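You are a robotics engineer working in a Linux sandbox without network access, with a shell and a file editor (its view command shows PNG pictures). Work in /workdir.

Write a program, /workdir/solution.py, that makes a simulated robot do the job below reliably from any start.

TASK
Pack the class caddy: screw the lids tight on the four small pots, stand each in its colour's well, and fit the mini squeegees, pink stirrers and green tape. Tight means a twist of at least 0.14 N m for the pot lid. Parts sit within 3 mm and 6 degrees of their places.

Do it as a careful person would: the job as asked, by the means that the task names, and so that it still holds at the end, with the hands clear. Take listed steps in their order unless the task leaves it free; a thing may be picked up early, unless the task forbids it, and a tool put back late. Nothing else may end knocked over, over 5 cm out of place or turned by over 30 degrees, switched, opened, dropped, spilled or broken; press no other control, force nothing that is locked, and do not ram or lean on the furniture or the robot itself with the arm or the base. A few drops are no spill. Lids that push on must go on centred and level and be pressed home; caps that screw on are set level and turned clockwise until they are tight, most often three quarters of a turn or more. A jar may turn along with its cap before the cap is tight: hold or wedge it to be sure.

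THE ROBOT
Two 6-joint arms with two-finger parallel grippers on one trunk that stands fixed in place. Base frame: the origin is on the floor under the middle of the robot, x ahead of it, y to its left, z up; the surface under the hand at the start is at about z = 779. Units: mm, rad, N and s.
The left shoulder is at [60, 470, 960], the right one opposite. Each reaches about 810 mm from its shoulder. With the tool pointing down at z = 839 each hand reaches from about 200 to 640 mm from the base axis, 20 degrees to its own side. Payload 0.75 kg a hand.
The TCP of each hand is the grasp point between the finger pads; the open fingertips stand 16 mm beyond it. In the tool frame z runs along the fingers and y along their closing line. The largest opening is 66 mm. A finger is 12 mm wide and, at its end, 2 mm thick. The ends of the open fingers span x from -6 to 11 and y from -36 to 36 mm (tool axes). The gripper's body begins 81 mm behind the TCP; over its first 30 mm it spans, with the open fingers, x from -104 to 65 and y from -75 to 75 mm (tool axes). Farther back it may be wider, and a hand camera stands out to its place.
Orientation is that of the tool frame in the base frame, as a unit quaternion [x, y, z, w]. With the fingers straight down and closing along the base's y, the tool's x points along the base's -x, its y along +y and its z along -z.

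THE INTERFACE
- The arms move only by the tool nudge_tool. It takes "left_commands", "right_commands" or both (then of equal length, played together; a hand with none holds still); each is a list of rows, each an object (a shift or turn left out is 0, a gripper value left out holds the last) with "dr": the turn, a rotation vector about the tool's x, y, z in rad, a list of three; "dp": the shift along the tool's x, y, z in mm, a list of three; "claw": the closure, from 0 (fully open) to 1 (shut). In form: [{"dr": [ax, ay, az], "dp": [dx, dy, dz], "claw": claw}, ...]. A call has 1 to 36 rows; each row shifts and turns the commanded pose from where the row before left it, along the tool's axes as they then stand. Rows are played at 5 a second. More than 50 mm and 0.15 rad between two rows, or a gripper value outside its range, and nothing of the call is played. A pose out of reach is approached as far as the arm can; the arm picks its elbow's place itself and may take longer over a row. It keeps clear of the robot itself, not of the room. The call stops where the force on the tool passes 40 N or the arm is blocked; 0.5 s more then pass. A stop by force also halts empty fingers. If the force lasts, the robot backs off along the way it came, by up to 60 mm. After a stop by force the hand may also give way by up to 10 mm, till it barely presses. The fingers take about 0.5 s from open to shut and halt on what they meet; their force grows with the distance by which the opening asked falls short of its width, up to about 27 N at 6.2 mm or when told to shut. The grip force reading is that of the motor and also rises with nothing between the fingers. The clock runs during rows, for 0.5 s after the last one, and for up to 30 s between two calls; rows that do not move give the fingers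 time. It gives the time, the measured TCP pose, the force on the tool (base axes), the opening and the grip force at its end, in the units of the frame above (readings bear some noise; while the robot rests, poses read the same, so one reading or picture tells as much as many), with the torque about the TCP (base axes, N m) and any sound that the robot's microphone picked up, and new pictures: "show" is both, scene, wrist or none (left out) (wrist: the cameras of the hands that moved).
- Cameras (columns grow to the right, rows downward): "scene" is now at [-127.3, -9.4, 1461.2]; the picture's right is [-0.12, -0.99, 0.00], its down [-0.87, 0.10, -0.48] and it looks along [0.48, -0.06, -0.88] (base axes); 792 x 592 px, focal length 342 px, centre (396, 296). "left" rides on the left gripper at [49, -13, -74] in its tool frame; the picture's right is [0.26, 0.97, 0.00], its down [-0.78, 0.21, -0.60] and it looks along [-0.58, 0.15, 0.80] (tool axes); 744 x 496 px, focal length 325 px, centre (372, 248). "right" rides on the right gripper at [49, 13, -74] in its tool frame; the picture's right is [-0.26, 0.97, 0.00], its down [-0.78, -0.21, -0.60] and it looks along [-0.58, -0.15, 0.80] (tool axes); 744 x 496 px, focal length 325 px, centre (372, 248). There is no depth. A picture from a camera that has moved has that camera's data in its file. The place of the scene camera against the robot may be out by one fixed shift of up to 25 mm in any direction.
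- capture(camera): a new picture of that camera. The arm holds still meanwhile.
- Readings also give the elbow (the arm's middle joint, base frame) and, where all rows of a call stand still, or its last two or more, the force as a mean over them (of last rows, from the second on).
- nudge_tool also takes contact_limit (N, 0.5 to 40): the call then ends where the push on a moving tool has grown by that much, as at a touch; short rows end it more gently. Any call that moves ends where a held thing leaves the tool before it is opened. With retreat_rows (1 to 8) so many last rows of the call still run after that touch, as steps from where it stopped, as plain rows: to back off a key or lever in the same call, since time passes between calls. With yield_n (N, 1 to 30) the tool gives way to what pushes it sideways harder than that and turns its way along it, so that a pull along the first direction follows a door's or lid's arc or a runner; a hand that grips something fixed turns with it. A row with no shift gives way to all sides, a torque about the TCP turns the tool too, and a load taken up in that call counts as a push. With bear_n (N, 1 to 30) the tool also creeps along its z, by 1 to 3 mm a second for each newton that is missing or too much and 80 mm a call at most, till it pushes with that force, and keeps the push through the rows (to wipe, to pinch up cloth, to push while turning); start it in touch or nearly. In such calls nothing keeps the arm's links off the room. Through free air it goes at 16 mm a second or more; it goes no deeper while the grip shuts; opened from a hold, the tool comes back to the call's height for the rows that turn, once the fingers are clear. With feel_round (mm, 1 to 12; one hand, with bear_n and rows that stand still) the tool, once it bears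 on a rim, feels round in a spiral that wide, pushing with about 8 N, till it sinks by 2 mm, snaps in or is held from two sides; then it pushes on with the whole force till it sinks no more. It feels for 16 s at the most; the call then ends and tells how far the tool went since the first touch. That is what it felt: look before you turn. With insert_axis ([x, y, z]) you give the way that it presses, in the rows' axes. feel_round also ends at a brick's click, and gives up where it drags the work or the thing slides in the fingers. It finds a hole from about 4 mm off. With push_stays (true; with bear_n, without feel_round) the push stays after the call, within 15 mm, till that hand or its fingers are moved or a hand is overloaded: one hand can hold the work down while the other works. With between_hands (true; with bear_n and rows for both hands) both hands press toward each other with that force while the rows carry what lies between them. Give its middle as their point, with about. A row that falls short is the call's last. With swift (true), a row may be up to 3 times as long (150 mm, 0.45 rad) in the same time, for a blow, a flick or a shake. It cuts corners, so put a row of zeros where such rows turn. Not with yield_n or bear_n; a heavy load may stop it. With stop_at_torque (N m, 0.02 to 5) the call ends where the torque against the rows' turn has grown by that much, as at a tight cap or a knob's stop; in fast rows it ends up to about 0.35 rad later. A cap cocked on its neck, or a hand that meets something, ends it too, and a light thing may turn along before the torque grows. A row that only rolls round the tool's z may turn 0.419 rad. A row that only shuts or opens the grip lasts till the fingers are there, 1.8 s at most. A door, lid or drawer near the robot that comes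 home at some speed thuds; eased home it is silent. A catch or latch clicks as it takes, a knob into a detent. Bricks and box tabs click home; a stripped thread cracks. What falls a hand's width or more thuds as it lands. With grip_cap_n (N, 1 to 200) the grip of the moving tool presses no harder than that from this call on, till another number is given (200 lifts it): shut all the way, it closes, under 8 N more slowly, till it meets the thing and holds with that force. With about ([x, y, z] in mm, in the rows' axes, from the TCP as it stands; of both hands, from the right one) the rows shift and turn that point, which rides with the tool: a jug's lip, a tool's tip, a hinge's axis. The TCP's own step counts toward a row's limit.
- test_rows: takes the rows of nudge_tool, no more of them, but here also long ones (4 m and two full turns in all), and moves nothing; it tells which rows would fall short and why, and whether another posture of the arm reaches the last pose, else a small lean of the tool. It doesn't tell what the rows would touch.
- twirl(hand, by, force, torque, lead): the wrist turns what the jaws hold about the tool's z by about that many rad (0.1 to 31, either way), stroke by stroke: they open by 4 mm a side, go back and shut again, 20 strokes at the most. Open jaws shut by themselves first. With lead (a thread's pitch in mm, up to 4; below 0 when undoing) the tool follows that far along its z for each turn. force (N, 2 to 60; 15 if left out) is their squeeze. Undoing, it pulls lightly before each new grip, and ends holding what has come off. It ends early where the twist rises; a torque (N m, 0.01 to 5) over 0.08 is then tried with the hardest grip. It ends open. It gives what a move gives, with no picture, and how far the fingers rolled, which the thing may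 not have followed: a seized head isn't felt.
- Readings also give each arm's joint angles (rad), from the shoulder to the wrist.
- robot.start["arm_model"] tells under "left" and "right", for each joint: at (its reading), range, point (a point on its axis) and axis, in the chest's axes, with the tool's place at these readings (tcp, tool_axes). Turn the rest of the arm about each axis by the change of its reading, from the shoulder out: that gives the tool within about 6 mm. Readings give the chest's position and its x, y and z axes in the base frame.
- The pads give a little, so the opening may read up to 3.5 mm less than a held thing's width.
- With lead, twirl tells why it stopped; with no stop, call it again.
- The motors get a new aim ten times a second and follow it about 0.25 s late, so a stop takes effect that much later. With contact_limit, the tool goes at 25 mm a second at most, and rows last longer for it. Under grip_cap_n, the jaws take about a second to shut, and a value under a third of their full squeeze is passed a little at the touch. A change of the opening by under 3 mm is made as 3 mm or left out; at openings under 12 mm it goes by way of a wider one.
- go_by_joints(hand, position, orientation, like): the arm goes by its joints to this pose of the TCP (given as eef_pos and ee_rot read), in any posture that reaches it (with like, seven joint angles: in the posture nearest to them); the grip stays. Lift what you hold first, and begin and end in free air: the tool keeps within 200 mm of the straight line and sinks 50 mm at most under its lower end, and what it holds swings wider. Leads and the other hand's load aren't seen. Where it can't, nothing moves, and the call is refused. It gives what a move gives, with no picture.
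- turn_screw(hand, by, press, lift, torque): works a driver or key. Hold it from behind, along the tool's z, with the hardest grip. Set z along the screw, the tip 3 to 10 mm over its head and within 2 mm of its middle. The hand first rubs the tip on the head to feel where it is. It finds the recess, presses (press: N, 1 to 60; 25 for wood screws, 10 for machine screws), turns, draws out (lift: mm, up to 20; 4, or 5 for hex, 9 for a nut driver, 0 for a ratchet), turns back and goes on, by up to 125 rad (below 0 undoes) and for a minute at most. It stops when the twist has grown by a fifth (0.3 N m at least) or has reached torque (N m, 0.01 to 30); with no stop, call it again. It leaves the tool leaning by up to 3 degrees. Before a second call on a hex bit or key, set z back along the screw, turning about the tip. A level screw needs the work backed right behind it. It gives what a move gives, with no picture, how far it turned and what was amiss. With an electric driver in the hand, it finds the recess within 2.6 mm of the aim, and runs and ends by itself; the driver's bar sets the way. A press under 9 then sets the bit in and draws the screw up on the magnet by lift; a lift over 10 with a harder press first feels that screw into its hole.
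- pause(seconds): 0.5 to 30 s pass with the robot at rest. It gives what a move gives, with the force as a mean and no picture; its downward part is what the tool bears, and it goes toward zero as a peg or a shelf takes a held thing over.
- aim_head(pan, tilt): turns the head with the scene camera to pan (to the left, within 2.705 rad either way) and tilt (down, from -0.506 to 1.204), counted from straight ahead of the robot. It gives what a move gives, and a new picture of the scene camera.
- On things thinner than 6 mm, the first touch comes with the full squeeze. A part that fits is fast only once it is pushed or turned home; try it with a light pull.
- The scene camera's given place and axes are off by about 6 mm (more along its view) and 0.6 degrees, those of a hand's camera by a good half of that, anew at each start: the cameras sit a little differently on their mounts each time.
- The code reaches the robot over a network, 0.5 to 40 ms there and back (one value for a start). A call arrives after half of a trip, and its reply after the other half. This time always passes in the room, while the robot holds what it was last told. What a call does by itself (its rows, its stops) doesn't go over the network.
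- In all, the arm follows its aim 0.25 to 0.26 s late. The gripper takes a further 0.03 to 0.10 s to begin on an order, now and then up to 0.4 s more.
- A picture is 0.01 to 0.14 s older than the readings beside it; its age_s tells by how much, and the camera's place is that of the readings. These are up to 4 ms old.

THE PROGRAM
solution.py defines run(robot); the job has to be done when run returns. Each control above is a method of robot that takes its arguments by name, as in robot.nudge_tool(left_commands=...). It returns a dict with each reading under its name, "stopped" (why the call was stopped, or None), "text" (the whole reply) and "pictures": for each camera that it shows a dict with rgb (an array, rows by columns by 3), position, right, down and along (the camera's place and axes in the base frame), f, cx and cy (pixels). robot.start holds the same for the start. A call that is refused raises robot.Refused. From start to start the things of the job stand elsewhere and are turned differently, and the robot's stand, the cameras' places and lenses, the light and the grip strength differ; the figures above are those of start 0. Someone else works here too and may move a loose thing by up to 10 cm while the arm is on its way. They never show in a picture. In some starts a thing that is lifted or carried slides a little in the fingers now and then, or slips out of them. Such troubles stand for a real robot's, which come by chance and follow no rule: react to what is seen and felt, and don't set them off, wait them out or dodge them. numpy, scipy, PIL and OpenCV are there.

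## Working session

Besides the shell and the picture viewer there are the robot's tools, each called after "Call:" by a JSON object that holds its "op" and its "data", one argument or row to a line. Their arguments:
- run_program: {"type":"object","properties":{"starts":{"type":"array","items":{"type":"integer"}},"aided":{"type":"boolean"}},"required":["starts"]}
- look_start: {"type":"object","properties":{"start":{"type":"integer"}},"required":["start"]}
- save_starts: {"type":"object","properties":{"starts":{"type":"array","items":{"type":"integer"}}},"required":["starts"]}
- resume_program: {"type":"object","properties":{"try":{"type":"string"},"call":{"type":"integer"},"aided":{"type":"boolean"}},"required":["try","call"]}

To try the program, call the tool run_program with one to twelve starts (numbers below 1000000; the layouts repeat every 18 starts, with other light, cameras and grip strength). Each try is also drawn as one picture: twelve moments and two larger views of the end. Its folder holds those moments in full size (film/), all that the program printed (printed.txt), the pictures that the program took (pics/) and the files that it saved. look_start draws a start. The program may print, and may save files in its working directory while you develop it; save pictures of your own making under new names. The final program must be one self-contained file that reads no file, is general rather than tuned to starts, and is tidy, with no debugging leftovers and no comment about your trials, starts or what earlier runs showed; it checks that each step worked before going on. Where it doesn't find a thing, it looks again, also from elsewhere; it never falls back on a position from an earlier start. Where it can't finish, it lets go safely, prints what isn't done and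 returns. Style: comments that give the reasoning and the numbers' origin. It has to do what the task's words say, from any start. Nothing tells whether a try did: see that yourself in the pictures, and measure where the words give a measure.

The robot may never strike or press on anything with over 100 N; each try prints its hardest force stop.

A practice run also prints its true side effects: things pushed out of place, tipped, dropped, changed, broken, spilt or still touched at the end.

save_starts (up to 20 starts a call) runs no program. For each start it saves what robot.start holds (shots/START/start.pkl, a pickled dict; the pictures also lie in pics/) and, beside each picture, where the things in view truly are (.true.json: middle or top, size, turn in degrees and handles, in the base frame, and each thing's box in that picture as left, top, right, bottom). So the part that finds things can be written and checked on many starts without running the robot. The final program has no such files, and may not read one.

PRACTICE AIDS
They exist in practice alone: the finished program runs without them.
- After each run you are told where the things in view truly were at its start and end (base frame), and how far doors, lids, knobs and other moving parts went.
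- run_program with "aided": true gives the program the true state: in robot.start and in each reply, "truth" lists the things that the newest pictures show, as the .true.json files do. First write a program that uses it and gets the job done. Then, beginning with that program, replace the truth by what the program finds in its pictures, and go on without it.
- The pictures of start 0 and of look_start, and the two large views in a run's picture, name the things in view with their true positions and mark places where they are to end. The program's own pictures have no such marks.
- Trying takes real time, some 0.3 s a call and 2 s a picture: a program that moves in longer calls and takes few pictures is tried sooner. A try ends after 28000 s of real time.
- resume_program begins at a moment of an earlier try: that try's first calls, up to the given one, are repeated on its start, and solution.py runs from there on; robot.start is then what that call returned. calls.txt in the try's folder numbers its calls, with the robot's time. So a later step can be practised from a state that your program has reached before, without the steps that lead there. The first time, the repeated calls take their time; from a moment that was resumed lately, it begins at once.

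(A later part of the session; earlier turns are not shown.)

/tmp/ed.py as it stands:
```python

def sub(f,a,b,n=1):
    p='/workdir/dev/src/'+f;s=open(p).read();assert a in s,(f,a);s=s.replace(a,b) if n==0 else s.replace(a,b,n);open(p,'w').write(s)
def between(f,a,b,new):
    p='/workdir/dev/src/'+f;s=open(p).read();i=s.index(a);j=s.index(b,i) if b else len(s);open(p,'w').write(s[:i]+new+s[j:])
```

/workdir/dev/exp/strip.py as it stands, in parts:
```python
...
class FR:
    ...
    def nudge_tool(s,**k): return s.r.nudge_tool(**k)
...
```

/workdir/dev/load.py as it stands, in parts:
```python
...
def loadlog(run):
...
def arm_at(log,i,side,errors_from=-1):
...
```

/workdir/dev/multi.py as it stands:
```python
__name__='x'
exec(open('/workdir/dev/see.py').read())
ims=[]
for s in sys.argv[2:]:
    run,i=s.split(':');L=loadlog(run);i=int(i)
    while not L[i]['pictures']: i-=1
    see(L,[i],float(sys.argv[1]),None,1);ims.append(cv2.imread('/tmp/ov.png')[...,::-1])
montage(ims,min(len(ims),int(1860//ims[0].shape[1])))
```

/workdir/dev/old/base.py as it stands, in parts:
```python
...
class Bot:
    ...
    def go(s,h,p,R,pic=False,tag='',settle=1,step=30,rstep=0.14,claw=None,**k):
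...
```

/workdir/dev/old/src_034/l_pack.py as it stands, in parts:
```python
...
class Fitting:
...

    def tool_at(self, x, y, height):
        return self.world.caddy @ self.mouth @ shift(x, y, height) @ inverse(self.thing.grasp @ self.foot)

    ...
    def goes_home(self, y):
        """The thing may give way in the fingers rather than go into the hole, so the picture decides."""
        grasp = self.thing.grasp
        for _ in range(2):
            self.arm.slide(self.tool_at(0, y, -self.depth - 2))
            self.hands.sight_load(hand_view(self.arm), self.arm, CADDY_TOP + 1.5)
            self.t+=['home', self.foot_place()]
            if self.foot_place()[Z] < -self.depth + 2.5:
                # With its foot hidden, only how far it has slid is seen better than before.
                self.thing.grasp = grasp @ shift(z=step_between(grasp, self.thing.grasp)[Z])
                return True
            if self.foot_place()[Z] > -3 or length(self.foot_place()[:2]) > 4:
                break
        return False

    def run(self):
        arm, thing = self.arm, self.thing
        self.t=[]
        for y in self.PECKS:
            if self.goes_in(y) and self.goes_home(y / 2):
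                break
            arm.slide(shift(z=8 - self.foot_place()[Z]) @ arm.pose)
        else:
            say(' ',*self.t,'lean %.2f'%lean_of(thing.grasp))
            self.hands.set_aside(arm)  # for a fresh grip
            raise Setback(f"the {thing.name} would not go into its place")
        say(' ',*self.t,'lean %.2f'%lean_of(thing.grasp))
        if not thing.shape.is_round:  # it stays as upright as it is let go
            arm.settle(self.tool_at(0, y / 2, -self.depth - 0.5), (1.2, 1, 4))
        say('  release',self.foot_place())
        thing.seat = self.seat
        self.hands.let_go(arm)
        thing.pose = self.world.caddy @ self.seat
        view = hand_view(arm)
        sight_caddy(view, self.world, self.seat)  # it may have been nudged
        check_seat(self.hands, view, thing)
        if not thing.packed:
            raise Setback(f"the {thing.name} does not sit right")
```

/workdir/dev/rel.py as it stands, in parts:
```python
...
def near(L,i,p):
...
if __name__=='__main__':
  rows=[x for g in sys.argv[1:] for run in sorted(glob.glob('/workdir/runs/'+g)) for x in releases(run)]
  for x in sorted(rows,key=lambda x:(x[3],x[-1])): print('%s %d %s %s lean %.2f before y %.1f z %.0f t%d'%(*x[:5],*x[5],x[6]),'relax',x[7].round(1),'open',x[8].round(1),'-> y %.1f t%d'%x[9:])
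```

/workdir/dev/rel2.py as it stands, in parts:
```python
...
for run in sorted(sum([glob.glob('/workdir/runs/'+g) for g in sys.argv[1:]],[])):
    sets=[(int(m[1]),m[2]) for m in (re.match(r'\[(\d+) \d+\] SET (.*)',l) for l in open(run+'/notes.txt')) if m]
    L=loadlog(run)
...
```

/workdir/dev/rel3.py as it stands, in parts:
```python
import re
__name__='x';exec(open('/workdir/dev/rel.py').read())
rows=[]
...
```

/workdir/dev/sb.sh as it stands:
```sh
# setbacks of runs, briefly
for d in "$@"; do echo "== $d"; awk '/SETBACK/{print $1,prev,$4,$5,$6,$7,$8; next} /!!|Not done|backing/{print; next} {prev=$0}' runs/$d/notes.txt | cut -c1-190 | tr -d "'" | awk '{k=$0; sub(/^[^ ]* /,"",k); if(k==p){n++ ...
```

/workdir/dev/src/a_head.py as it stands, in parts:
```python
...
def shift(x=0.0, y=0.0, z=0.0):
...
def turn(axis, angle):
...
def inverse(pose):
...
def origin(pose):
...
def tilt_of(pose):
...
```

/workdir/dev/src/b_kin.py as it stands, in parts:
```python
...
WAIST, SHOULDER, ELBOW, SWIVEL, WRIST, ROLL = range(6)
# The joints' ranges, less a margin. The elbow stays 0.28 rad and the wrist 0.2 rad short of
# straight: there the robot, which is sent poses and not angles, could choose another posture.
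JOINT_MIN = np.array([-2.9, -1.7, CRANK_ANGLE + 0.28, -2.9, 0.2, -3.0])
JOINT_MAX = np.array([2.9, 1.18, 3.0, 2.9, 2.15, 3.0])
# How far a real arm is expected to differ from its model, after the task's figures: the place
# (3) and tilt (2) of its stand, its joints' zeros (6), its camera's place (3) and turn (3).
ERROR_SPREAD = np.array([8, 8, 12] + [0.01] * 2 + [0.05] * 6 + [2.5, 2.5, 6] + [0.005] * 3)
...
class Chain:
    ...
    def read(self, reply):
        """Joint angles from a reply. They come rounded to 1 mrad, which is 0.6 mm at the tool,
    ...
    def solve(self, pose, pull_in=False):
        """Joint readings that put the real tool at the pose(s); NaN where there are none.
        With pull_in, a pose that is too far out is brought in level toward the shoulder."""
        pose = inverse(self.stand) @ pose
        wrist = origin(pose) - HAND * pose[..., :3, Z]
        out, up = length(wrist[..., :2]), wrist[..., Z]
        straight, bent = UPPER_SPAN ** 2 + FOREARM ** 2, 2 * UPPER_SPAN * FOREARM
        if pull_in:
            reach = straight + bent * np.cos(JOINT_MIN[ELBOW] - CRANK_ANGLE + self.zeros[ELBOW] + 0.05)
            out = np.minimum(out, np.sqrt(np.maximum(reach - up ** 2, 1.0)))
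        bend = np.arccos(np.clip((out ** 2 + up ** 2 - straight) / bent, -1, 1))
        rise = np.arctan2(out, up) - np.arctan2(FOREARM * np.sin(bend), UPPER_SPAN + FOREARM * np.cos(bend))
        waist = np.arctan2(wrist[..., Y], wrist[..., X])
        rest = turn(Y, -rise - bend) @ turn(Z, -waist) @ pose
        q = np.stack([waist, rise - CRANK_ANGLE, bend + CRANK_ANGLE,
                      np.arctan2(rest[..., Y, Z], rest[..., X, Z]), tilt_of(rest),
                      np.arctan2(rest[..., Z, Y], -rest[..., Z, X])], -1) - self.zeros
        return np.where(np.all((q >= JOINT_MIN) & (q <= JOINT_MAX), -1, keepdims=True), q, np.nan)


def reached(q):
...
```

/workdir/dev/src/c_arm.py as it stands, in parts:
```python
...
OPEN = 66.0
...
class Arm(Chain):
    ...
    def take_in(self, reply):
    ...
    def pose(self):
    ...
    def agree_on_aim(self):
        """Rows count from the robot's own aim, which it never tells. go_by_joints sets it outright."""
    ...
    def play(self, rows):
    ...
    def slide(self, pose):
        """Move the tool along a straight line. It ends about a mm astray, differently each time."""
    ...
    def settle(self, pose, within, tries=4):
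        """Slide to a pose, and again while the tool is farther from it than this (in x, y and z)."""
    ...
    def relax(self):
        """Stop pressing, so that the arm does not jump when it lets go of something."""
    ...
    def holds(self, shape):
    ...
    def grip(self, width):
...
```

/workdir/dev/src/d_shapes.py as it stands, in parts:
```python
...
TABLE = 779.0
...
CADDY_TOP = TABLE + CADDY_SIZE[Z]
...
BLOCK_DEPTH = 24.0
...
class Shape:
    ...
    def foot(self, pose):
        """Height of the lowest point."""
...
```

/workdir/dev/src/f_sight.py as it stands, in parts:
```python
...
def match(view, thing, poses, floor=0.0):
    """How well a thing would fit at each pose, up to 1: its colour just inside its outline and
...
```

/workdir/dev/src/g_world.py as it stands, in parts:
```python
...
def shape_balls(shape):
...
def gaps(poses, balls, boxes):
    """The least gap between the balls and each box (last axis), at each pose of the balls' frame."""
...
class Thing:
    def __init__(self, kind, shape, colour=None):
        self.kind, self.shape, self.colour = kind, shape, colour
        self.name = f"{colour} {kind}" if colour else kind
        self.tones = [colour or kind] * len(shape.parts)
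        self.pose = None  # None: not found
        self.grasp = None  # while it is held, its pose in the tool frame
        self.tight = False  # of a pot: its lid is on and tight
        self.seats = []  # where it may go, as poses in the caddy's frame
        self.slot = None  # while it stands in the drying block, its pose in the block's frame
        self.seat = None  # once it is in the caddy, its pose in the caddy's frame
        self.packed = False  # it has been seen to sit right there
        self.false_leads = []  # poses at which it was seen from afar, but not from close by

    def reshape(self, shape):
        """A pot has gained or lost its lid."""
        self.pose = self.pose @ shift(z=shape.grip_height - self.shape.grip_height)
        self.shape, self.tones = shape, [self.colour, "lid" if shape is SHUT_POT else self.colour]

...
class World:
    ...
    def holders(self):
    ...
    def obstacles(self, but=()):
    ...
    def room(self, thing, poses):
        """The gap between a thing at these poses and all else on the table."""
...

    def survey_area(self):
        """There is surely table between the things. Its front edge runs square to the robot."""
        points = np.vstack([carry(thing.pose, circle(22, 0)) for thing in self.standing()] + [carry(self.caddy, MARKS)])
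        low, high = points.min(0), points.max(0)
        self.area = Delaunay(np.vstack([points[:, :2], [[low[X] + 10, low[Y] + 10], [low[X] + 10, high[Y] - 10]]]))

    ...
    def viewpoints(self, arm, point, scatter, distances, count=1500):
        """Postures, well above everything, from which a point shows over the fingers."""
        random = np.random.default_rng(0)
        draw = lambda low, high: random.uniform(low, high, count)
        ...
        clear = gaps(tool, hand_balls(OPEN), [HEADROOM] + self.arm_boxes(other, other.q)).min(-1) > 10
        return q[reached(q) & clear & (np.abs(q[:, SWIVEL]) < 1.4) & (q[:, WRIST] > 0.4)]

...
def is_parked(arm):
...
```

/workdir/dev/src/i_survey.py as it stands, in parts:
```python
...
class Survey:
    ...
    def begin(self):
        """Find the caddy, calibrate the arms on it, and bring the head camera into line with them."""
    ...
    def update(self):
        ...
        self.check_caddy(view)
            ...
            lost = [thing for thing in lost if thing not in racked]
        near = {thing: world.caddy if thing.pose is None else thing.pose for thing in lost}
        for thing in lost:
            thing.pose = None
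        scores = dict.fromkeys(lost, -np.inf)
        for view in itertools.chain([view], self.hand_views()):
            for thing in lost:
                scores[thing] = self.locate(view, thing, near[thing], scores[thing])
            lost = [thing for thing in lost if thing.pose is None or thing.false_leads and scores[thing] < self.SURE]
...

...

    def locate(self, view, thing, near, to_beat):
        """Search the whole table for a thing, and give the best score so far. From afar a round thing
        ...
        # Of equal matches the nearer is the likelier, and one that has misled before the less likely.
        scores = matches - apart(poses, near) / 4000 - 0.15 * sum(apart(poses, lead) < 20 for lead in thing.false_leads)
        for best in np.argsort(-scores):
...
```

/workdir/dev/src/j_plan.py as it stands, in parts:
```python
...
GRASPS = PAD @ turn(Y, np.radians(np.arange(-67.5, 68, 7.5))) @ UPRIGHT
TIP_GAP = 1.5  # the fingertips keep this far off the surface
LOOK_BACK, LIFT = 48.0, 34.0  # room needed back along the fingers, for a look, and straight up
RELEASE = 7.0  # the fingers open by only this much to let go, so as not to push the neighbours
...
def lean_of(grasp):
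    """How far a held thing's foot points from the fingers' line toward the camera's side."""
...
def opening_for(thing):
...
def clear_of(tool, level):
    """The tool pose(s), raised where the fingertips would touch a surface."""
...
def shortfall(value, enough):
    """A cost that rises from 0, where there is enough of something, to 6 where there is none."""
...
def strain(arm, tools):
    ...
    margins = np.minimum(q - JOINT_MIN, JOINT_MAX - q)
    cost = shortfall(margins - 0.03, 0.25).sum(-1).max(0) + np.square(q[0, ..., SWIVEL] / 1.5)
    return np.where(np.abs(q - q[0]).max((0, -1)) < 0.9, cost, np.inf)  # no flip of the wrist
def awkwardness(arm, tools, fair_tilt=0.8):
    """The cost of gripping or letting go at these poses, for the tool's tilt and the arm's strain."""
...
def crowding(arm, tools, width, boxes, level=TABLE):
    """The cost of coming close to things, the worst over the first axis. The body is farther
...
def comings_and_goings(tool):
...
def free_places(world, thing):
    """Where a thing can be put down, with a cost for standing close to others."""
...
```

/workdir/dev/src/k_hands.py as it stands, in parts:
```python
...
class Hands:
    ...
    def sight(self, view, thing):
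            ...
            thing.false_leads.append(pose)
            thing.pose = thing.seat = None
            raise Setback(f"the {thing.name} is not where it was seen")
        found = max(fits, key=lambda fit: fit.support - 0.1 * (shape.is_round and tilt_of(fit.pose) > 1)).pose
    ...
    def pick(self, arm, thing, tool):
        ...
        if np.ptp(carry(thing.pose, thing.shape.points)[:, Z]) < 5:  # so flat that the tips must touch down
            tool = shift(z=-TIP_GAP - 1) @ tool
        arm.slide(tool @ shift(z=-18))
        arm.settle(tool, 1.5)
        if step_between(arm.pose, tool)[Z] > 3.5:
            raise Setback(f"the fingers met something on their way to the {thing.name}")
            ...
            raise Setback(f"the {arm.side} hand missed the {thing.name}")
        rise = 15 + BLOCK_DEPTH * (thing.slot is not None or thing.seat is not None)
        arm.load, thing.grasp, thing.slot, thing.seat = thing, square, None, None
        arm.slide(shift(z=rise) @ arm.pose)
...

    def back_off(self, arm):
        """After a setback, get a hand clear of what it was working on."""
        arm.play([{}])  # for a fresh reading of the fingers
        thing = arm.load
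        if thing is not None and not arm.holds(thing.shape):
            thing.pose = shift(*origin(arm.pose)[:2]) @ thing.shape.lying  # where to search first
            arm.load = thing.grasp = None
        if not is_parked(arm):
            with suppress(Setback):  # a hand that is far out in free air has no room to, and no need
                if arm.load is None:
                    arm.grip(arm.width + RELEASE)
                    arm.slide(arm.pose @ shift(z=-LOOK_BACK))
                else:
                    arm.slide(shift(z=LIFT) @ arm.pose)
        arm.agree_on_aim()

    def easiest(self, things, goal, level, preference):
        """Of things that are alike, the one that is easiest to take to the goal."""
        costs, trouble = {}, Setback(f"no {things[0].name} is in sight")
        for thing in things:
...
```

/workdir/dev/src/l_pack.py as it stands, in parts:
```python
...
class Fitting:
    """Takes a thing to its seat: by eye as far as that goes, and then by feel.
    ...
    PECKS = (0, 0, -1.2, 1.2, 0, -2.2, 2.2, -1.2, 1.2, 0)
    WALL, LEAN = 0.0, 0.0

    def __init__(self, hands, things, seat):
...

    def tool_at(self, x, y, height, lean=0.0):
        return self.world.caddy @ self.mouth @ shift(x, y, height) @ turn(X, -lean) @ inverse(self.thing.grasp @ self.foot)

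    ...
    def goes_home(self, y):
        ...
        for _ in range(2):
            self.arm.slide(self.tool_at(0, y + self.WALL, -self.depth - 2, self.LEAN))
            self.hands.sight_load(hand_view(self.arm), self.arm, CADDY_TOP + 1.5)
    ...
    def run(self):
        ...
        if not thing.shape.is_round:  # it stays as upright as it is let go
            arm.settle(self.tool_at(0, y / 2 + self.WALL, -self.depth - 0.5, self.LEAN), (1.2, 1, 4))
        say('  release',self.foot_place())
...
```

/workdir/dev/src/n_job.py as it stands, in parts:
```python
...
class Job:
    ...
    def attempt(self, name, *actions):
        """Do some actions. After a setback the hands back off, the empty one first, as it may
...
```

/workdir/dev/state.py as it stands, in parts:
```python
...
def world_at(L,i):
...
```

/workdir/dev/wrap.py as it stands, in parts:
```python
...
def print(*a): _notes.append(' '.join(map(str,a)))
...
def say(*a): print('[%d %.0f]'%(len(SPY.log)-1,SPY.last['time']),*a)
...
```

```bash
cd /workdir; cat > /tmp/e5.py <<'EOF'
exec(open('/tmp/ed.py').read())
# reach margins
sub('b_kin.py','''The elbow stays 0.28 rad and the wrist 0.2 rad short of
# straight: there''','''The elbow and the wrist stay 0.2 rad short of
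# straight: there''')
sub('b_kin.py','CRANK_ANGLE + 0.28, -2.9','CRANK_ANGLE + 0.2, -2.9')
sub('b_kin.py','''JOINT_MAX = np.array([2.9, 1.18, 3.0, 2.9, 2.15, 3.0])
''','''JOINT_MAX = np.array([2.9, 1.18, 3.0, 2.9, 2.15, 3.0])
SPARE = np.array([0.04, 0.04, 0.14, 0.04, 0.04, 0.04])  # kept by plans for later corrections: 6 mm of reach
''')
sub('b_kin.py','self.zeros[ELBOW] + 0.05)','self.zeros[ELBOW] + SPARE[ELBOW])')
sub('j_plan.py','shortfall(margins - 0.03, 0.25)','shortfall(margins - SPARE, 0.25)')
sub('g_world.py','''        return q[reached(q) & clear & (np.abs(q[:, SWIVEL]) < 1.4) & (q[:, WRIST] > 0.4)]''',
'''        return q[clear & np.all(q > JOINT_MIN + SPARE, 1) & (np.abs(q[:, SWIVEL]) < 1.4) & (q[:, WRIST] > 0.4)]''')
sub('k_hands.py','''            tool = shift(z=-TIP_GAP - 1) @ tool
''','''            tool = shift(z=-TIP_GAP - 1) @ tool
        if not reached(arm.solve(comings_and_goings(tool))).all():
            return False
''')
sub('k_hands.py','''        rise = 15 + BLOCK_DEPTH * (thing.slot is not None or thing.seat is not None)
''','''        rise = LIFT if world.in_holder(thing, thing.pose) else 15
''')
sub('g_world.py','''    def survey_area(self):''','''    def in_holder(self, thing, pose):
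        return gaps(pose, shape_balls(thing.shape), self.holders()).min() < -3

    def survey_area(self):''')
between('k_hands.py','    def back_off(self, arm):','    def easiest(','''    def back_off(self, arm):
        """After a setback, get a hand clear of what it was working on."""
        arm.play([{}])  # for a fresh reading of the fingers
        thing = arm.load
        if thing is not None and arm.holds(thing.shape):
            with suppress(Setback):  # a hand that is far out in free air has no room to, and no need
                arm.slide(shift(z=LIFT) @ arm.pose)
        # What is still in a slot would jam there and drag the holder along, so it is let go.
        if thing is not None and (not arm.holds(thing.shape) or self.world.in_holder(thing, arm.pose @ thing.grasp)):
            thing.lose(arm.pose)
            arm.load = None
        if arm.load is None and not is_parked(arm):
            arm.relax()
            arm.grip(arm.width + RELEASE)
            with suppress(Setback):
                arm.slide(arm.pose @ shift(z=-LOOK_BACK))
        arm.agree_on_aim()

''')
sub('g_world.py','''        self.pose = None  # None: not found
''','''        self.pose = None  # None: not found
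        self.last_pose = None  # where it was lost
        self.tumbled = False  # it has fallen, and may have come to rest anywhere and anyhow
''')
sub('g_world.py','''    def reshape(self, shape):''','''    def lose(self, pose):
        self.tumbled |= self.grasp is not None or self.seat is not None
        self.last_pose, self.pose, self.grasp, self.seat, self.packed = pose, None, None, None, False

    def reshape(self, shape):''')
sub('k_hands.py','''            thing.pose = thing.seat = None
''','''            thing.lose(pose)
''')
sub('i_survey.py','''        near = {thing: world.caddy if thing.pose is None else thing.pose for thing in lost}
        for thing in lost:
            thing.pose = None
''','''        for thing in lost:
            if thing.pose is not None:
                thing.lose(thing.pose)
''')
sub('i_survey.py','thing, near[thing], scores[thing])','thing, scores[thing])')
sub('i_survey.py','def locate(self, view, thing, near, to_beat):','def locate(self, view, thing, to_beat):')
sub('i_survey.py','''        scores = matches - apart''','''        near = world.caddy if thing.last_pose is None else thing.last_pose
        scores = matches - apart''')
EOF
python3 /tmp/e5.py; cat > dev/exp/lean.py <<'EOF'
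SETS=['plain','claw','cap2','cap2wall','cap4settle','cap1']
MODE=None
_lg=Hands.let_go
def let_go(self,arm):
    th=arm.load
    if th.seat is None or MODE=='plain': return _lg(self,arm)
    arm.relax();th.pose=arm.pose@th.grasp
    f0=arm.reply[arm.side+'_grip_force'];w0=arm.width
    if MODE=='claw': arm.grip(th.shape.width-0.6)
    else:
        arm.take_in(arm.robot.nudge_tool(**{arm.side+'_commands':[{'claw':1.0},{}]},grip_cap_n=int(MODE[3])))
    say('  soft',f0,w0,'->',arm.reply[arm.side+'_grip_force'],arm.width)
    if MODE=='cap4settle': arm.settle(FIT.tool_at(0,0,-15.5),(1,0.8,4))
    arm.grip(th.shape.width+RELEASE)
    arm.load=th.grasp=None
    arm.slide(arm.pose@shift(z=-LOOK_BACK))
    if MODE!='claw': arm.take_in(arm.robot.nudge_tool(**{arm.side+'_commands':[{'claw':1-arm.width/OPEN}]},grip_cap_n=200))
Hands.let_go=let_go
_fr=Fitting.run
def _r(s):
    global FIT;FIT=s;_fr(s)
Fitting.run=_r
def main(robot):
    global MODE
    j=Job(robot);w=j.world
    for a in w.arms: a.agree_on_aim()
    j.survey.begin()
    j.attempt('pull',j.survey.update,j.puller.run)
    for things in w.squeegees,w.stirrers:
        seat=things[0].seats[int(robot.start['left_eef_pos'][0]*10)%2];bad=True
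        for k in range(18):
            MODE=SETS[k%len(SETS)]
            Fitting.LEAN,Fitting.WALL=(0.015,0.7) if 'wall' in MODE else (0,0)
            say('SET',MODE)
            if bad: j.attempt('look',j.survey.update)
            for t in things: t.packed=False
            j.attempt('x',partial(j.pack,things,seat))
            bad=not any(t.seat is seat for t in things)
    j.attempt('clear',j.clear_hands,j.survey.head_view)
EOF
sh dev/mk.sh dev/exp/lean.py; cat dev/plan_dry.py | head -30
```

```text
# plan_dry.py drag layouts... : the planner's routes for the packing, with the pots in their wells
__name__='x'
exec(open('/workdir/dev/plan_world.py').read())
class FH(Hands):
    def pick(s,arm,thing,tool):
        arm.q=arm.solve(tool);thing.grasp=inverse(tool)@thing.pose
        g=thing.grasp;lean=lean_of(g);thing.grasp=shift(g[0,3],0,g[2,3])@turn(Y,lean)@UPRIGHT;arm.load=thing;arm.width=thing.shape.width-1.2;thing.slot=None;s.txt+=' %s%+.2f'%(arm.side[0].upper(),lean)
    def put_down(s,arm,pose):
        t=arm.load;t.pose=pose;t.grasp=arm.load=None;s.txt+='>'
drag=float(sys.argv[1])
for n in map(int,sys.argv[2:]):
    w=world_for(n);h=FH(w);h.txt='';t0=time.time();c=origin(w.caddy).round();w.caddy=w.caddy@shift(y=-drag);w.lids=[]
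    for p in w.pots: p.reshape(SHUT_POT);p.seat=p.seats[0]
    w.set_caddy(w.caddy)
    for ts,i in [(w.squeegees,0),(w.squeegees,1),(w.stirrers,0),(w.stirrers,1),([w.tape],0)]:
      ts=[t for t in ts if t.seat is None];seat=ts[0].seats[i]
      h.txt+=' |'+ts[0].name[:2];pref=any_grip if ts[0].shape.is_round else partial(foot_in_sight,ts[0].shape)
      try:
        t=h.easiest(ts,w.caddy@seat,801,pref);leg=h.bring(t,w.caddy@seat,801,pref);h.txt+=' c%.0f'%leg.cost
        t.pose=leg.pose;t.seat=seat;t.grasp=leg.arm.load=None
      except Setback as e:
        h.txt+=' FAIL'
        for a in w.arms: a.load=None
    print(n,c[:2],h.txt,flush=True)
```

Call:
{"op": "run_program", "data": {
  "starts": [18,19,24,27],
  "aided": true
}}

```text
start 18: the program ran to its end; ended at 850 s after 931 calls; force stops 0; side effects: none; picture: runs/036_start18/film.png
truly, at the start (base frame, mm): class caddy middle [438.0, 44.0, 800.0], turned -97.0 degrees; red paste pot middle [280.0, 167.0, 797.0], turned 171.0 degrees; yellow paste pot middle [415.0, 285.0, 797.0], turned -96.0 degrees; white paste pot middle [312.0, 288.0, 797.0], turned -155.0 degrees; blue paste pot middle [489.0, 253.0, 797.0], turned -1.0 degrees; mini squeegee middle [400.0, -193.0, 810.0], turned -100.0 degrees; paddle stirrer middle [390.0, -249.0, 826.0], turned -100.0 degrees; mini squeegee middle [449.0, -202.0, 810.0], turned -100.0 degrees; paddle stirrer middle [439.0, -258.0, 826.0], turned -100.0 degrees; green tape roll middle [266.0, -225.0, 786.0], turned -122.0 degrees; pot lid middle [281.0, 90.0, 785.0], turned -164.0 degrees; pot lid middle [219.0, -5.0, 785.0], turned -126.0 degrees; pot lid middle [235.0, 234.0, 785.0], turned 173.0 degrees; pot lid middle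 [279.0, -95.0, 785.0], turned -61.0 degrees; drying block middle [421.0, -221.0, 793.0], turned -100.0 degrees; backing sheet middle [672.0, 110.0, 779.0], its own corners [[522.0, 340.0, 779.0], [522.0, -120.0, 779.0], [822.0, -120.0, 779.0], [822.0, 340.0, 779.0]], 100% lying open
truly, at the end (base frame, mm): class caddy middle [422.0, 47.0, 800.0], turned -98.0 degrees; red paste pot middle [280.0, 167.0, 797.0], turned 171.0 degrees; yellow paste pot middle [415.0, 285.0, 797.0], turned -96.0 degrees; white paste pot middle [312.0, 288.0, 797.0], turned -155.0 degrees; blue paste pot middle [489.0, 253.0, 797.0], turned -1.0 degrees; mini squeegee middle [465.0, 87.0, 812.0], turned -98.0 degrees; paddle stirrer middle [389.0, -247.0, 826.0], turned -102.0 degrees; mini squeegee middle [449.0, -202.0, 810.0], turned -102.0 degrees; paddle stirrer middle [445.0, -60.0, 829.0], turned -97.0 degrees; green tape roll middle [266.0, -225.0, 786.0], turned -122.0 degrees; pot lid middle [281.0, 90.0, 785.0], turned -164.0 degrees; pot lid middle [219.0, -5.0, 785.0], turned -126.0 degrees; pot lid middle [235.0, 234.0, 785.0], turned 173.0 degrees; pot lid middle [279.0, -95.0, 785.0], turned -61.0 degrees; drying block middle [420.0, -220.0, 793.0], turned -102.0 degrees; screen transfer middle [703.0, -450.0, 789.0], its own corners [[556.0, -222.0, 789.0], [556.0, -679.0, 789.0], [850.0, -679.0, 789.0], [850.0, -222.0, 789.0]], 99% lying open
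setbacks 8 not done 0

start 19: the program ran to its end; ended at 890 s after 1030 calls; force stops 0; side effects: none; picture: runs/036_start19/film.png
truly, at the start (base frame, mm): class caddy middle [465.0, -65.0, 800.0], turned -90.0 degrees; red paste pot middle [334.0, 108.0, 797.0], turned -61.0 degrees; yellow paste pot middle [480.0, 191.0, 797.0], turned -166.0 degrees; white paste pot middle [347.0, 184.0, 797.0], turned 91.0 degrees; blue paste pot middle [461.0, 118.0, 797.0], turned -71.0 degrees; mini squeegee middle [383.0, -259.0, 810.0], turned -94.0 degrees; paddle stirrer middle [379.0, -316.0, 826.0], turned -94.0 degrees; mini squeegee middle [433.0, -263.0, 810.0], turned -94.0 degrees; paddle stirrer middle [428.0, -320.0, 826.0], turned -94.0 degrees; green tape roll middle [547.0, -300.0, 787.0], turned 97.0 degrees; pot lid middle [315.0, 6.0, 785.0], turned 123.0 degrees; pot lid middle [331.0, -161.0, 785.0], turned -115.0 degrees; pot lid middle [305.0, -301.0, 785.0], turned 82.0 degrees; pot lid middle [449.0, -395.0, 785.0], turned -136.0 degrees; drying block middle [406.0, -285.0, 793.0], turned -94.0 degrees
truly, at the end (base frame, mm): class caddy middle [451.0, -73.0, 800.0], turned -91.0 degrees; red paste pot middle [334.0, 108.0, 797.0], turned -61.0 degrees; yellow paste pot middle [480.0, 191.0, 797.0], turned -166.0 degrees; white paste pot middle [347.0, 184.0, 797.0], turned 91.0 degrees; blue paste pot middle [461.0, 118.0, 797.0], turned -71.0 degrees; mini squeegee middle [382.0, -259.0, 810.0], turned -94.0 degrees; paddle stirrer middle [486.0, -176.0, 829.0], turned -90.0 degrees; mini squeegee middle [490.0, -28.0, 812.0], turned 89.0 degrees; paddle stirrer middle [428.0, -320.0, 826.0], turned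 -94.0 degrees; green tape roll middle [547.0, -300.0, 787.0], turned 97.0 degrees; pot lid middle [315.0, 6.0, 785.0], turned 123.0 degrees; pot lid middle [331.0, -161.0, 785.0], turned -115.0 degrees; pot lid middle [305.0, -301.0, 785.0], turned 82.0 degrees; pot lid middle [449.0, -395.0, 785.0], turned -136.0 degrees; drying block middle [405.0, -285.0, 793.0], turned -94.0 degrees
setbacks 9 not done 0

start 24: the program ran to its end; ended at 1132 s after 1165 calls; force stops 0; side effects: none; picture: runs/036_start24/film.png
truly, at the start (base frame, mm): class caddy middle [543.0, 43.0, 800.0], turned -86.0 degrees; red paste pot middle [343.0, 225.0, 797.0], turned -37.0 degrees; yellow paste pot middle [585.0, 254.0, 797.0], turned 177.0 degrees; white paste pot middle [408.0, 135.0, 797.0], turned -52.0 degrees; blue paste pot middle [432.0, 244.0, 797.0], turned 72.0 degrees; mini squeegee middle [480.0, -143.0, 810.0], turned -79.0 degrees; paddle stirrer middle [492.0, -199.0, 826.0], turned -79.0 degrees; mini squeegee middle [529.0, -134.0, 810.0], turned -79.0 degrees; paddle stirrer middle [541.0, -189.0, 826.0], turned -79.0 degrees; green tape roll middle [414.0, -107.0, 786.0], turned 89.0 degrees; pot lid middle [339.0, -87.0, 785.0], turned 31.0 degrees; pot lid middle [412.0, 60.0, 785.0], turned -100.0 degrees; pot lid middle [415.0, -40.0, 785.0], turned -108.0 degrees; pot lid middle [396.0, -222.0, 785.0], turned 76.0 degrees; drying block middle [510.0, -162.0, 793.0], turned -79.0 degrees
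truly, at the end (base frame, mm): class caddy middle [537.0, 36.0, 800.0], turned -88.0 degrees; red paste pot middle [343.0, 225.0, 797.0], turned -37.0 degrees; yellow paste pot middle [585.0, 254.0, 797.0], turned 177.0 degrees; white paste pot middle [408.0, 135.0, 797.0], turned -52.0 degrees; blue paste pot middle [432.0, 244.0, 797.0], turned 72.0 degrees; mini squeegee middle [572.0, 136.0, 813.0], turned 92.0 degrees; paddle stirrer middle [577.0, -30.0, 829.0], turned -88.0 degrees; mini squeegee middle [530.0, -133.0, 810.0], turned -79.0 degrees; paddle stirrer middle [541.0, -188.0, 826.0], turned -79.0 degrees; green tape roll middle [414.0, -107.0, 786.0], turned 89.0 degrees; pot lid middle [339.0, -87.0, 785.0], turned 31.0 degrees; pot lid middle [412.0, 60.0, 785.0], turned -100.0 degrees; pot lid middle [415.0, -40.0, 785.0], turned -108.0 degrees; pot lid middle [396.0, -222.0, 785.0], turned 76.0 degrees; drying block middle [510.0, -161.0, 793.0], turned -79.0 degrees
setbacks 13 not done 0

start 27: the program ran to its end; ended at 1073 s after 1132 calls; force stops 0; side effects: none; picture: runs/036_start27/film.png
truly, at the start (base frame, mm): class caddy middle [548.0, 31.0, 800.0], turned -91.0 degrees; red paste pot middle [403.0, 175.0, 797.0], turned 177.0 degrees; yellow paste pot middle [503.0, 228.0, 797.0], turned 4.0 degrees; white paste pot middle [418.0, 253.0, 797.0], turned -50.0 degrees; blue paste pot middle [601.0, 219.0, 797.0], turned 52.0 degrees; mini squeegee middle [550.0, -148.0, 810.0], turned -100.0 degrees; paddle stirrer middle [540.0, -204.0, 826.0], turned -100.0 degrees; mini squeegee middle [599.0, -156.0, 810.0], turned -100.0 degrees; paddle stirrer middle [589.0, -212.0, 826.0], turned -100.0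 degrees; green tape roll middle [493.0, -371.0, 786.0], turned -127.0 degrees; pot lid middle [413.0, 87.0, 785.0], turned -106.0 degrees; pot lid middle [432.0, -14.0, 785.0], turned -166.0 degrees; pot lid middle [568.0, -365.0, 785.0], turned -169.0 degrees; pot lid middle [440.0, -159.0, 785.0], turned -104.0 degrees; drying block middle [570.0, -175.0, 793.0], turned -100.0 degrees
truly, at the end (base frame, mm): class caddy middle [520.0, 34.0, 800.0], turned -91.0 degrees; red paste pot middle [403.0, 175.0, 797.0], turned 177.0 degrees; yellow paste pot middle [503.0, 228.0, 797.0], turned 4.0 degrees; white paste pot middle [418.0, 253.0, 797.0], turned -50.0 degrees; blue paste pot middle [601.0, 219.0, 797.0], turned 52.0 degrees; mini squeegee middle [561.0, 128.0, 812.0], turned -91.0 degrees; paddle stirrer middle [539.0, -200.0, 826.0], turned -100.0 degrees; mini squeegee middle [599.0, -154.0, 810.0], turned -101.0 degrees; paddle stirrer middle [558.0, -34.0, 829.0], turned -88.0 degrees; green tape roll middle [493.0, -371.0, 786.0], turned -127.0 degrees; pot lid middle [413.0, 87.0, 785.0], turned -106.0 degrees; pot lid middle [432.0, -14.0, 785.0], turned -166.0 degrees; pot lid middle [568.0, -365.0, 785.0], turned -169.0 degrees; pot lid middle [440.0, -159.0, 785.0], turned -104.0 degrees; drying block middle [570.0, -173.0, 793.0], turned -100.0 degrees
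setbacks 7 not done 0
```

```bash
cd /workdir; cat > dev/rel4.py <<'EOF'
# rel4.py GLOB : tilts after release by parameter set
import re
__name__='x';exec(open('/workdir/dev/rel.py').read())
out={}
for run in sorted(sum([glob.glob('/workdir/runs/'+g) for g in sys.argv[1:]],[])):
    sets=[(int(m[1]),m[2]) for m in (re.match(r'\[(\d+) \d+\] SET (.*)',l) for l in open(run+'/notes.txt')) if m]
    L=loadlog(run)
    for i,r in enumerate(L[:-1]):
        if 'let_go' in r['stack'] and 'put_down' not in r['stack'] and 'let_go' not in L[i-1]['stack']:
            j=i
            while 'let_go' in L[j+1]['stack']: j+=1
            side=next(k[:-9] for k in r['args'] if k.endswith('commands'));a=arm_at(L,i-1,side)
            g=[g for k,c,sh,p,g,se in r['world']['things'] if g is not None][0];p=origin(a.pose@g)
            n=[near(L,k,p) for k in range(i-1,j+2)]
            if all(n): out.setdefault((n[0][0],([v for k,v in sets if k<i] or [''])[-1]),[]).append(''.join('%d'%min(x[2],9) for x in n)+'(%+.1f)'%lean_of(g))
for k in sorted(out): print(*k,'bad %d/%d:'%(sum(int(x[x.index('(')-1])>4 for x in out[k]),len(out[k])),*sorted(out[k],key=lambda x:x[x.index('(')-1]))
EOF
python3 dev/rel4.py '036*'; grep -h -B3 "soft" runs/036_start18/notes.txt | grep -E "SET|soft" | head -24;  grep -h "soft" runs/036_start18/notes.txt | tail -6; sh dev/sb.sh 036_start18 036_start19 036_start24 036_start27 | grep -v "sit right" | grep -v '(x'
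```

```text
mini cap1 bad 4/12: 0000000(+0.1) 0010000(-0.1) 0000000(+0.5) 1010000(+0.4) 1110000(+0.3) 0000111(+0.3) 1112222(+0.2) 1112222(+0.2) 1115555(+0.5) 1108888(+0.1) 0008888(+0.3) 0008888(+0.3)
mini cap2 bad 2/12: 0000000(+0.1) 0000000(+0.1) 0001000(-0.0) 0000000(+0.4) 0000000(+0.3) 0000000(+0.2) 0000000(+0.4) 1002222(+0.2) 0003333(+0.5) 0113333(+0.4) 0015555(+0.5) 0008888(+0.3)
mini cap2wall bad 3/12: 1110000(+0.0) 1110000(+0.7) 0000000(+0.5) 1000000(+0.3) 1110111(+0.0) 1111111(+0.3) 1112222(+0.7) 1103333(+0.1) 1113333(+0.2) 1115555(+0.3) 1116666(+0.4) 0008888(+0.3)
mini cap4settle bad 5/12: 00000000(+0.1) 00010000(+0.4) 00010000(+0.4) 00000111(+0.2) 00001111(+0.4) 00001111(+0.2) 00003333(+0.3) 00005555(-0.0) 01005555(+0.5) 01008888(+0.0) 00008888(+0.5) 00008888(+0.5)
mini claw bad 4/12: 000000(+0.1) 000000(-0.0) 121000(+0.8) 000000(+0.4) 001111(+0.2) 112222(+0.5) 002222(+0.3) 002222(+0.4) 001555(+0.5) 113555(+0.3) 001888(-0.0) 004888(+0.5)
mini plain bad 0/11: 11100(-0.1) 00000(+0.0) 00000(+0.5) 00000(+0.3) 10000(+0.8) 00000(+0.2) 00111(+0.7) 01111(+0.4) 00222(+0.5) 00222(+0.5) 00222(+0.2)
padd cap1 bad 3/12: 0000000(+0.1) 0110000(+0.1) 0000000(-0.0) 0100000(+0.5) 0001111(+0.0) 0000111(+0.0) 2210011(-0.9) 0011111(+0.6) 1113333(-0.9) 0006666(+0.1) 0006666(-0.9) 0116666(+0.6)
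padd cap2 bad 1/12: 0000000(+0.3) 0000000(+0.0) 0000000(+0.0) 0000000(-0.0) 1110000(-0.9) 0111000(+0.8) 1110000(+0.8) 1110111(+0.3) 0000111(+0.1) 0000111(+0.7) 2223333(-1.0) 1226666(+0.8)
padd cap2wall bad 4/12: 0001000(+0.0) 1111000(+0.0) 1111000(+0.8) 1110000(+0.7) 1111010(+0.5) 1111111(+0.1) 1110111(+0.1) 1110222(+0.6) 1116666(+0.1) 3346666(+0.1) 3334666(-0.9) 1116666(-0.9)
padd cap4settle bad 0/11: 00000000(+0.1) 00111000(+0.2) 11101000(-0.0) 11110000(-1.0) 122110000(+0.6) 111102111(+0.0) 01101111(-0.0) 111111111(+0.8) 11101111(+0.7) 00001111(+0.6) 11112222(+0.1)
padd claw bad 8/12: 000000(-0.0) 110100(-0.9) 011000(+0.5) 001111(+0.2) 006666(+0.1) 100666(+0.1) 116666(+0.1) 000666(+0.0) 000666(-0.9) 012666(-0.9) 126666(+0.7) 116666(+1.2)
padd plain bad 2/12: 00000(+0.1) 00000(+0.1) 00000(+0.2) 11000(+0.0) 10100(-0.9) 11100(-1.0) 11000(+0.7) 11111(-0.0) 00111(-0.0) 11111(-0.9) 11666(-0.9) 00666(+0.6)
[104 184] SET claw
[120 198]   soft 31.0 35.0 -> 28.7 35.0
[123 200] SET cap2
[139 213]   soft 31.1 34.7 -> 3.7 35.8
[143 217] SET cap2wall
[160 230]   soft 31.5 35.0 -> 4.5 35.8
[164 233] SET cap4settle
[180 246]   soft 31.1 35.0 -> 4.8 35.6
[185 250] SET cap1
[201 262]   soft 31.0 35.3 -> 2.5 35.8
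[230 291] SET claw
[246 305]   soft 31.0 35.0 -> 29.2 35.0
[256 314] SET cap2
[272 331]   soft 30.7 35.0 -> 3.8 35.8
[276 334] SET cap2wall
[292 346]   soft 31.7 35.0 -> 3.9 35.8
[296 350] SET cap4settle
[313 363]   soft 30.9 35.0 -> 5.1 35.8
[325 373] SET cap1
[341 385]   soft 31.0 35.0 -> 3.7 35.8
[363 402] SET claw
[379 415]   soft 31.2 35.0 -> 2.2 35.8
[382 418] SET cap2
[399 430]   soft 31.0 35.0 -> 4.3 35.8
[767 720]   soft 31.1 14.8 -> 3.0 15.7
[827 766]   soft 31.0 14.8 -> 2.8 15.7
[846 781]   soft 31.0 14.8 -> 4.0 15.7
[871 800]   soft 31.3 14.8 -> 4.3 15.7
[898 823]   soft 30.9 14.8 -> 5.4 15.7
[925 843]   soft 30.5 14.8 -> 3.3 15.7
== 036_start18
== 036_start19
== 036_start24
   !! call 78 stopped in row 6 (right hand): the held thing left the tool; the commanded pose is now the measured one
[78 x: stopped in row 6 (right hand): the held thing left the tool; the commanded pose is now the measured one [__init__, bring, put_down, travel, follow,
[1125 x: no grip takes the stirrer to its place [_r, run, set_aside, __init__, best_route]
== 036_start27
```

```bash
cd /workdir; cat > /tmp/e6.py <<'EOF'
exec(open('/tmp/ed.py').read())
sub('l_pack.py','''    def tool_at(self, x, y, height, lean=0.0):
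        return self.world.caddy @ self.mouth @ shift(x, y, height) @ turn(X, -lean) @ inverse(self.thing.grasp @ self.foot)''','''    def tool_at(self, x, y, height):
        return self.world.caddy @ self.mouth @ shift(x, y, height) @ inverse(self.thing.grasp @ self.foot)''')
sub('l_pack.py','y + self.WALL, -self.depth - 2, self.LEAN))','y, -self.depth - 2))')
sub('l_pack.py','y / 2 + self.WALL, -self.depth - 0.5, self.LEAN)','y / 2, -self.depth - 0.5)')
sub('l_pack.py','''    WALL, LEAN = 0.0, 0.0
''','')
EOF
python3 /tmp/e6.py; grep -B6 -A6 "^\[1125" runs/036_start24/notes.txt | cut -c1-330; cat > /tmp/t1.py <<'EOF'
exec(open('/workdir/dev/state.py').read())
L=loadlog('036_start24');w=world_at(L,1125);arm=[a for a in w.arms if a.load][0];t=arm.load
print(t.grasp,lean_of(t.grasp))
pl,to=free_places(w,t);print(len(pl))
for g in (pl,shift(z=TABLE-t.shape.foot(pl@turn(X,-0.55)))@pl@turn(X,-0.55)):
    tools=clear_of(g[:,None]@t.shape.alike@inverse(t.grasp),TABLE);c=awkwardness(arm,tools);print((c<np.inf).sum(),np.percentile(np.pi-tilt_of(tools),[0,50,100]))
    ok=c<np.inf
    if ok.any(): print(np.sort(crowding(arm,comings_and_goings(tools[ok]),opening_for(t),w.obstacles(but=[t])))[:5])
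L=loadlog('034_start8');w=world_at(L,987);print([(origin(x.pose),tilt_of(x.pose)) for x in w.stirrers],[ (x['centre'],x['tilt']) for x in L[987]['truth'] if 'padd' in x['name']])
t=[x for x in w.stirrers if x.seat is None][0];print(w.room(t,t.pose),gaps(t.pose,shape_balls(t.shape),w.obstacles(but=[t])).round())
tools=clear_of((t.pose@t.shape.alike)[:,None]@inverse(GRASPS),TABLE)
for a in w.arms:
    c=awkwardness(a,tools);ok=c<np.inf;print(a.side,ok.sum(),np.sort(c[ok])[:3])
    if ok.any(): print(np.sort(crowding(a,comings_and_goings(tools[ok]),opening_for(t),w.obstacles(but=[t])))[:5])
    tools2=clear_of((w.caddy@t.seats[1]@t.shape.alike)[:,None]@inverse(GRASPS),CADDY_TOP);c=awkwardness(a,tools2);ok=c<np.inf
    if ok.any(): c[ok]+=crowding(a,comings_and_goings(tools2[ok]),23,w.obstacles(but=[t]),CADDY_TOP);print('seat',c.min(0).round())
print(origin(w.caddy))
EOF
python3 /tmp/t1.py; python3 dev/multi.py 1 034_start8:987
```

```text
[1040 1004]   release [  0.02  -0.24 -15.15]
[1042 1005]   soft 33.0 14.9 -> 3.8 15.8
[1046 1009]   seat stirrer [-0.35 -0.02 -0.01  0.01 -0.   -0.16] True
[1046 1009] SET cap4settle
[1055 1021]   caddy fit 0.0 0
[1055 1021]   vantage [  0 -45  14]
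[1125 1079]   [-0.57  2.21 -0.9 ] [-0.2   1.1  -1.34] [-0.12 -0.23 -1.7 ] [ 1.92  1.54 -1.62] [ 0.18  0.04 -1.8 ] [-0.36 -1.14 -2.09] [-1.11  4.98 -1.4 ] [-0.26 -0.94 -2.03] [-0.56  1.99 -1.69] [ 0.1   1.46 -1.57] lean -0.99
x: no grip takes the stirrer to its place
[1125 1079] SETBACK ['_r', 'run', 'set_aside', '__init__', 'best_route']
[1130 1083] SET cap1
[1134 1100]   caddy fit 0.0 0
[1134 1100]   vantage [-18 -45  14]
[1156 1119]   [-0.59  0.99 -1.04] [ 0.16  2.23 -0.49] [-1.06 -0.86 -4.68] home [ -0.94   0.19 -13.63] lean -0.93
[1157 1120]   release [ -0.78  -0.02 -13.46]
[1159 1122]   soft 32.6 14.9 -> 3.5 15.8
[[-0.    0.55  0.83  0.05]
 [ 1.   -0.03  0.02  1.1 ]
 [ 0.03  0.83 -0.55 10.  ]
 [ 0.    0.    0.    1.  ]] -0.9875567020456735
89
22 [0.58 1.57 2.56]
[0. 0. 0. 0. 0.]
22 [0.05 1.03 2.01]
[0. 0. 0. 0. 0.]
[(array([ 688. , -100. ,  780.9]), np.float64(1.5707963267948966)), (array([594.93, -84.29, 855.08]), np.float64(0.01633688347324884))] [([411.0, -225.0, 781.0], 90), ([595.0, -84.0, 829.0], 1)]
-4.792431104136222 [ -1. 453.  -5. 110.  61. 170. 173.  78.  84.  63.  70. 159. 165. 110. 118.  22.  59.  51.]
left 0 []
right 0 []
seat [ 4.  3.  3.  2.  2.  2.  2. inf inf inf inf inf  2.  2.  2.  2.  2.  3.  5.]
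[552.06 -20.45 801.  ]
```

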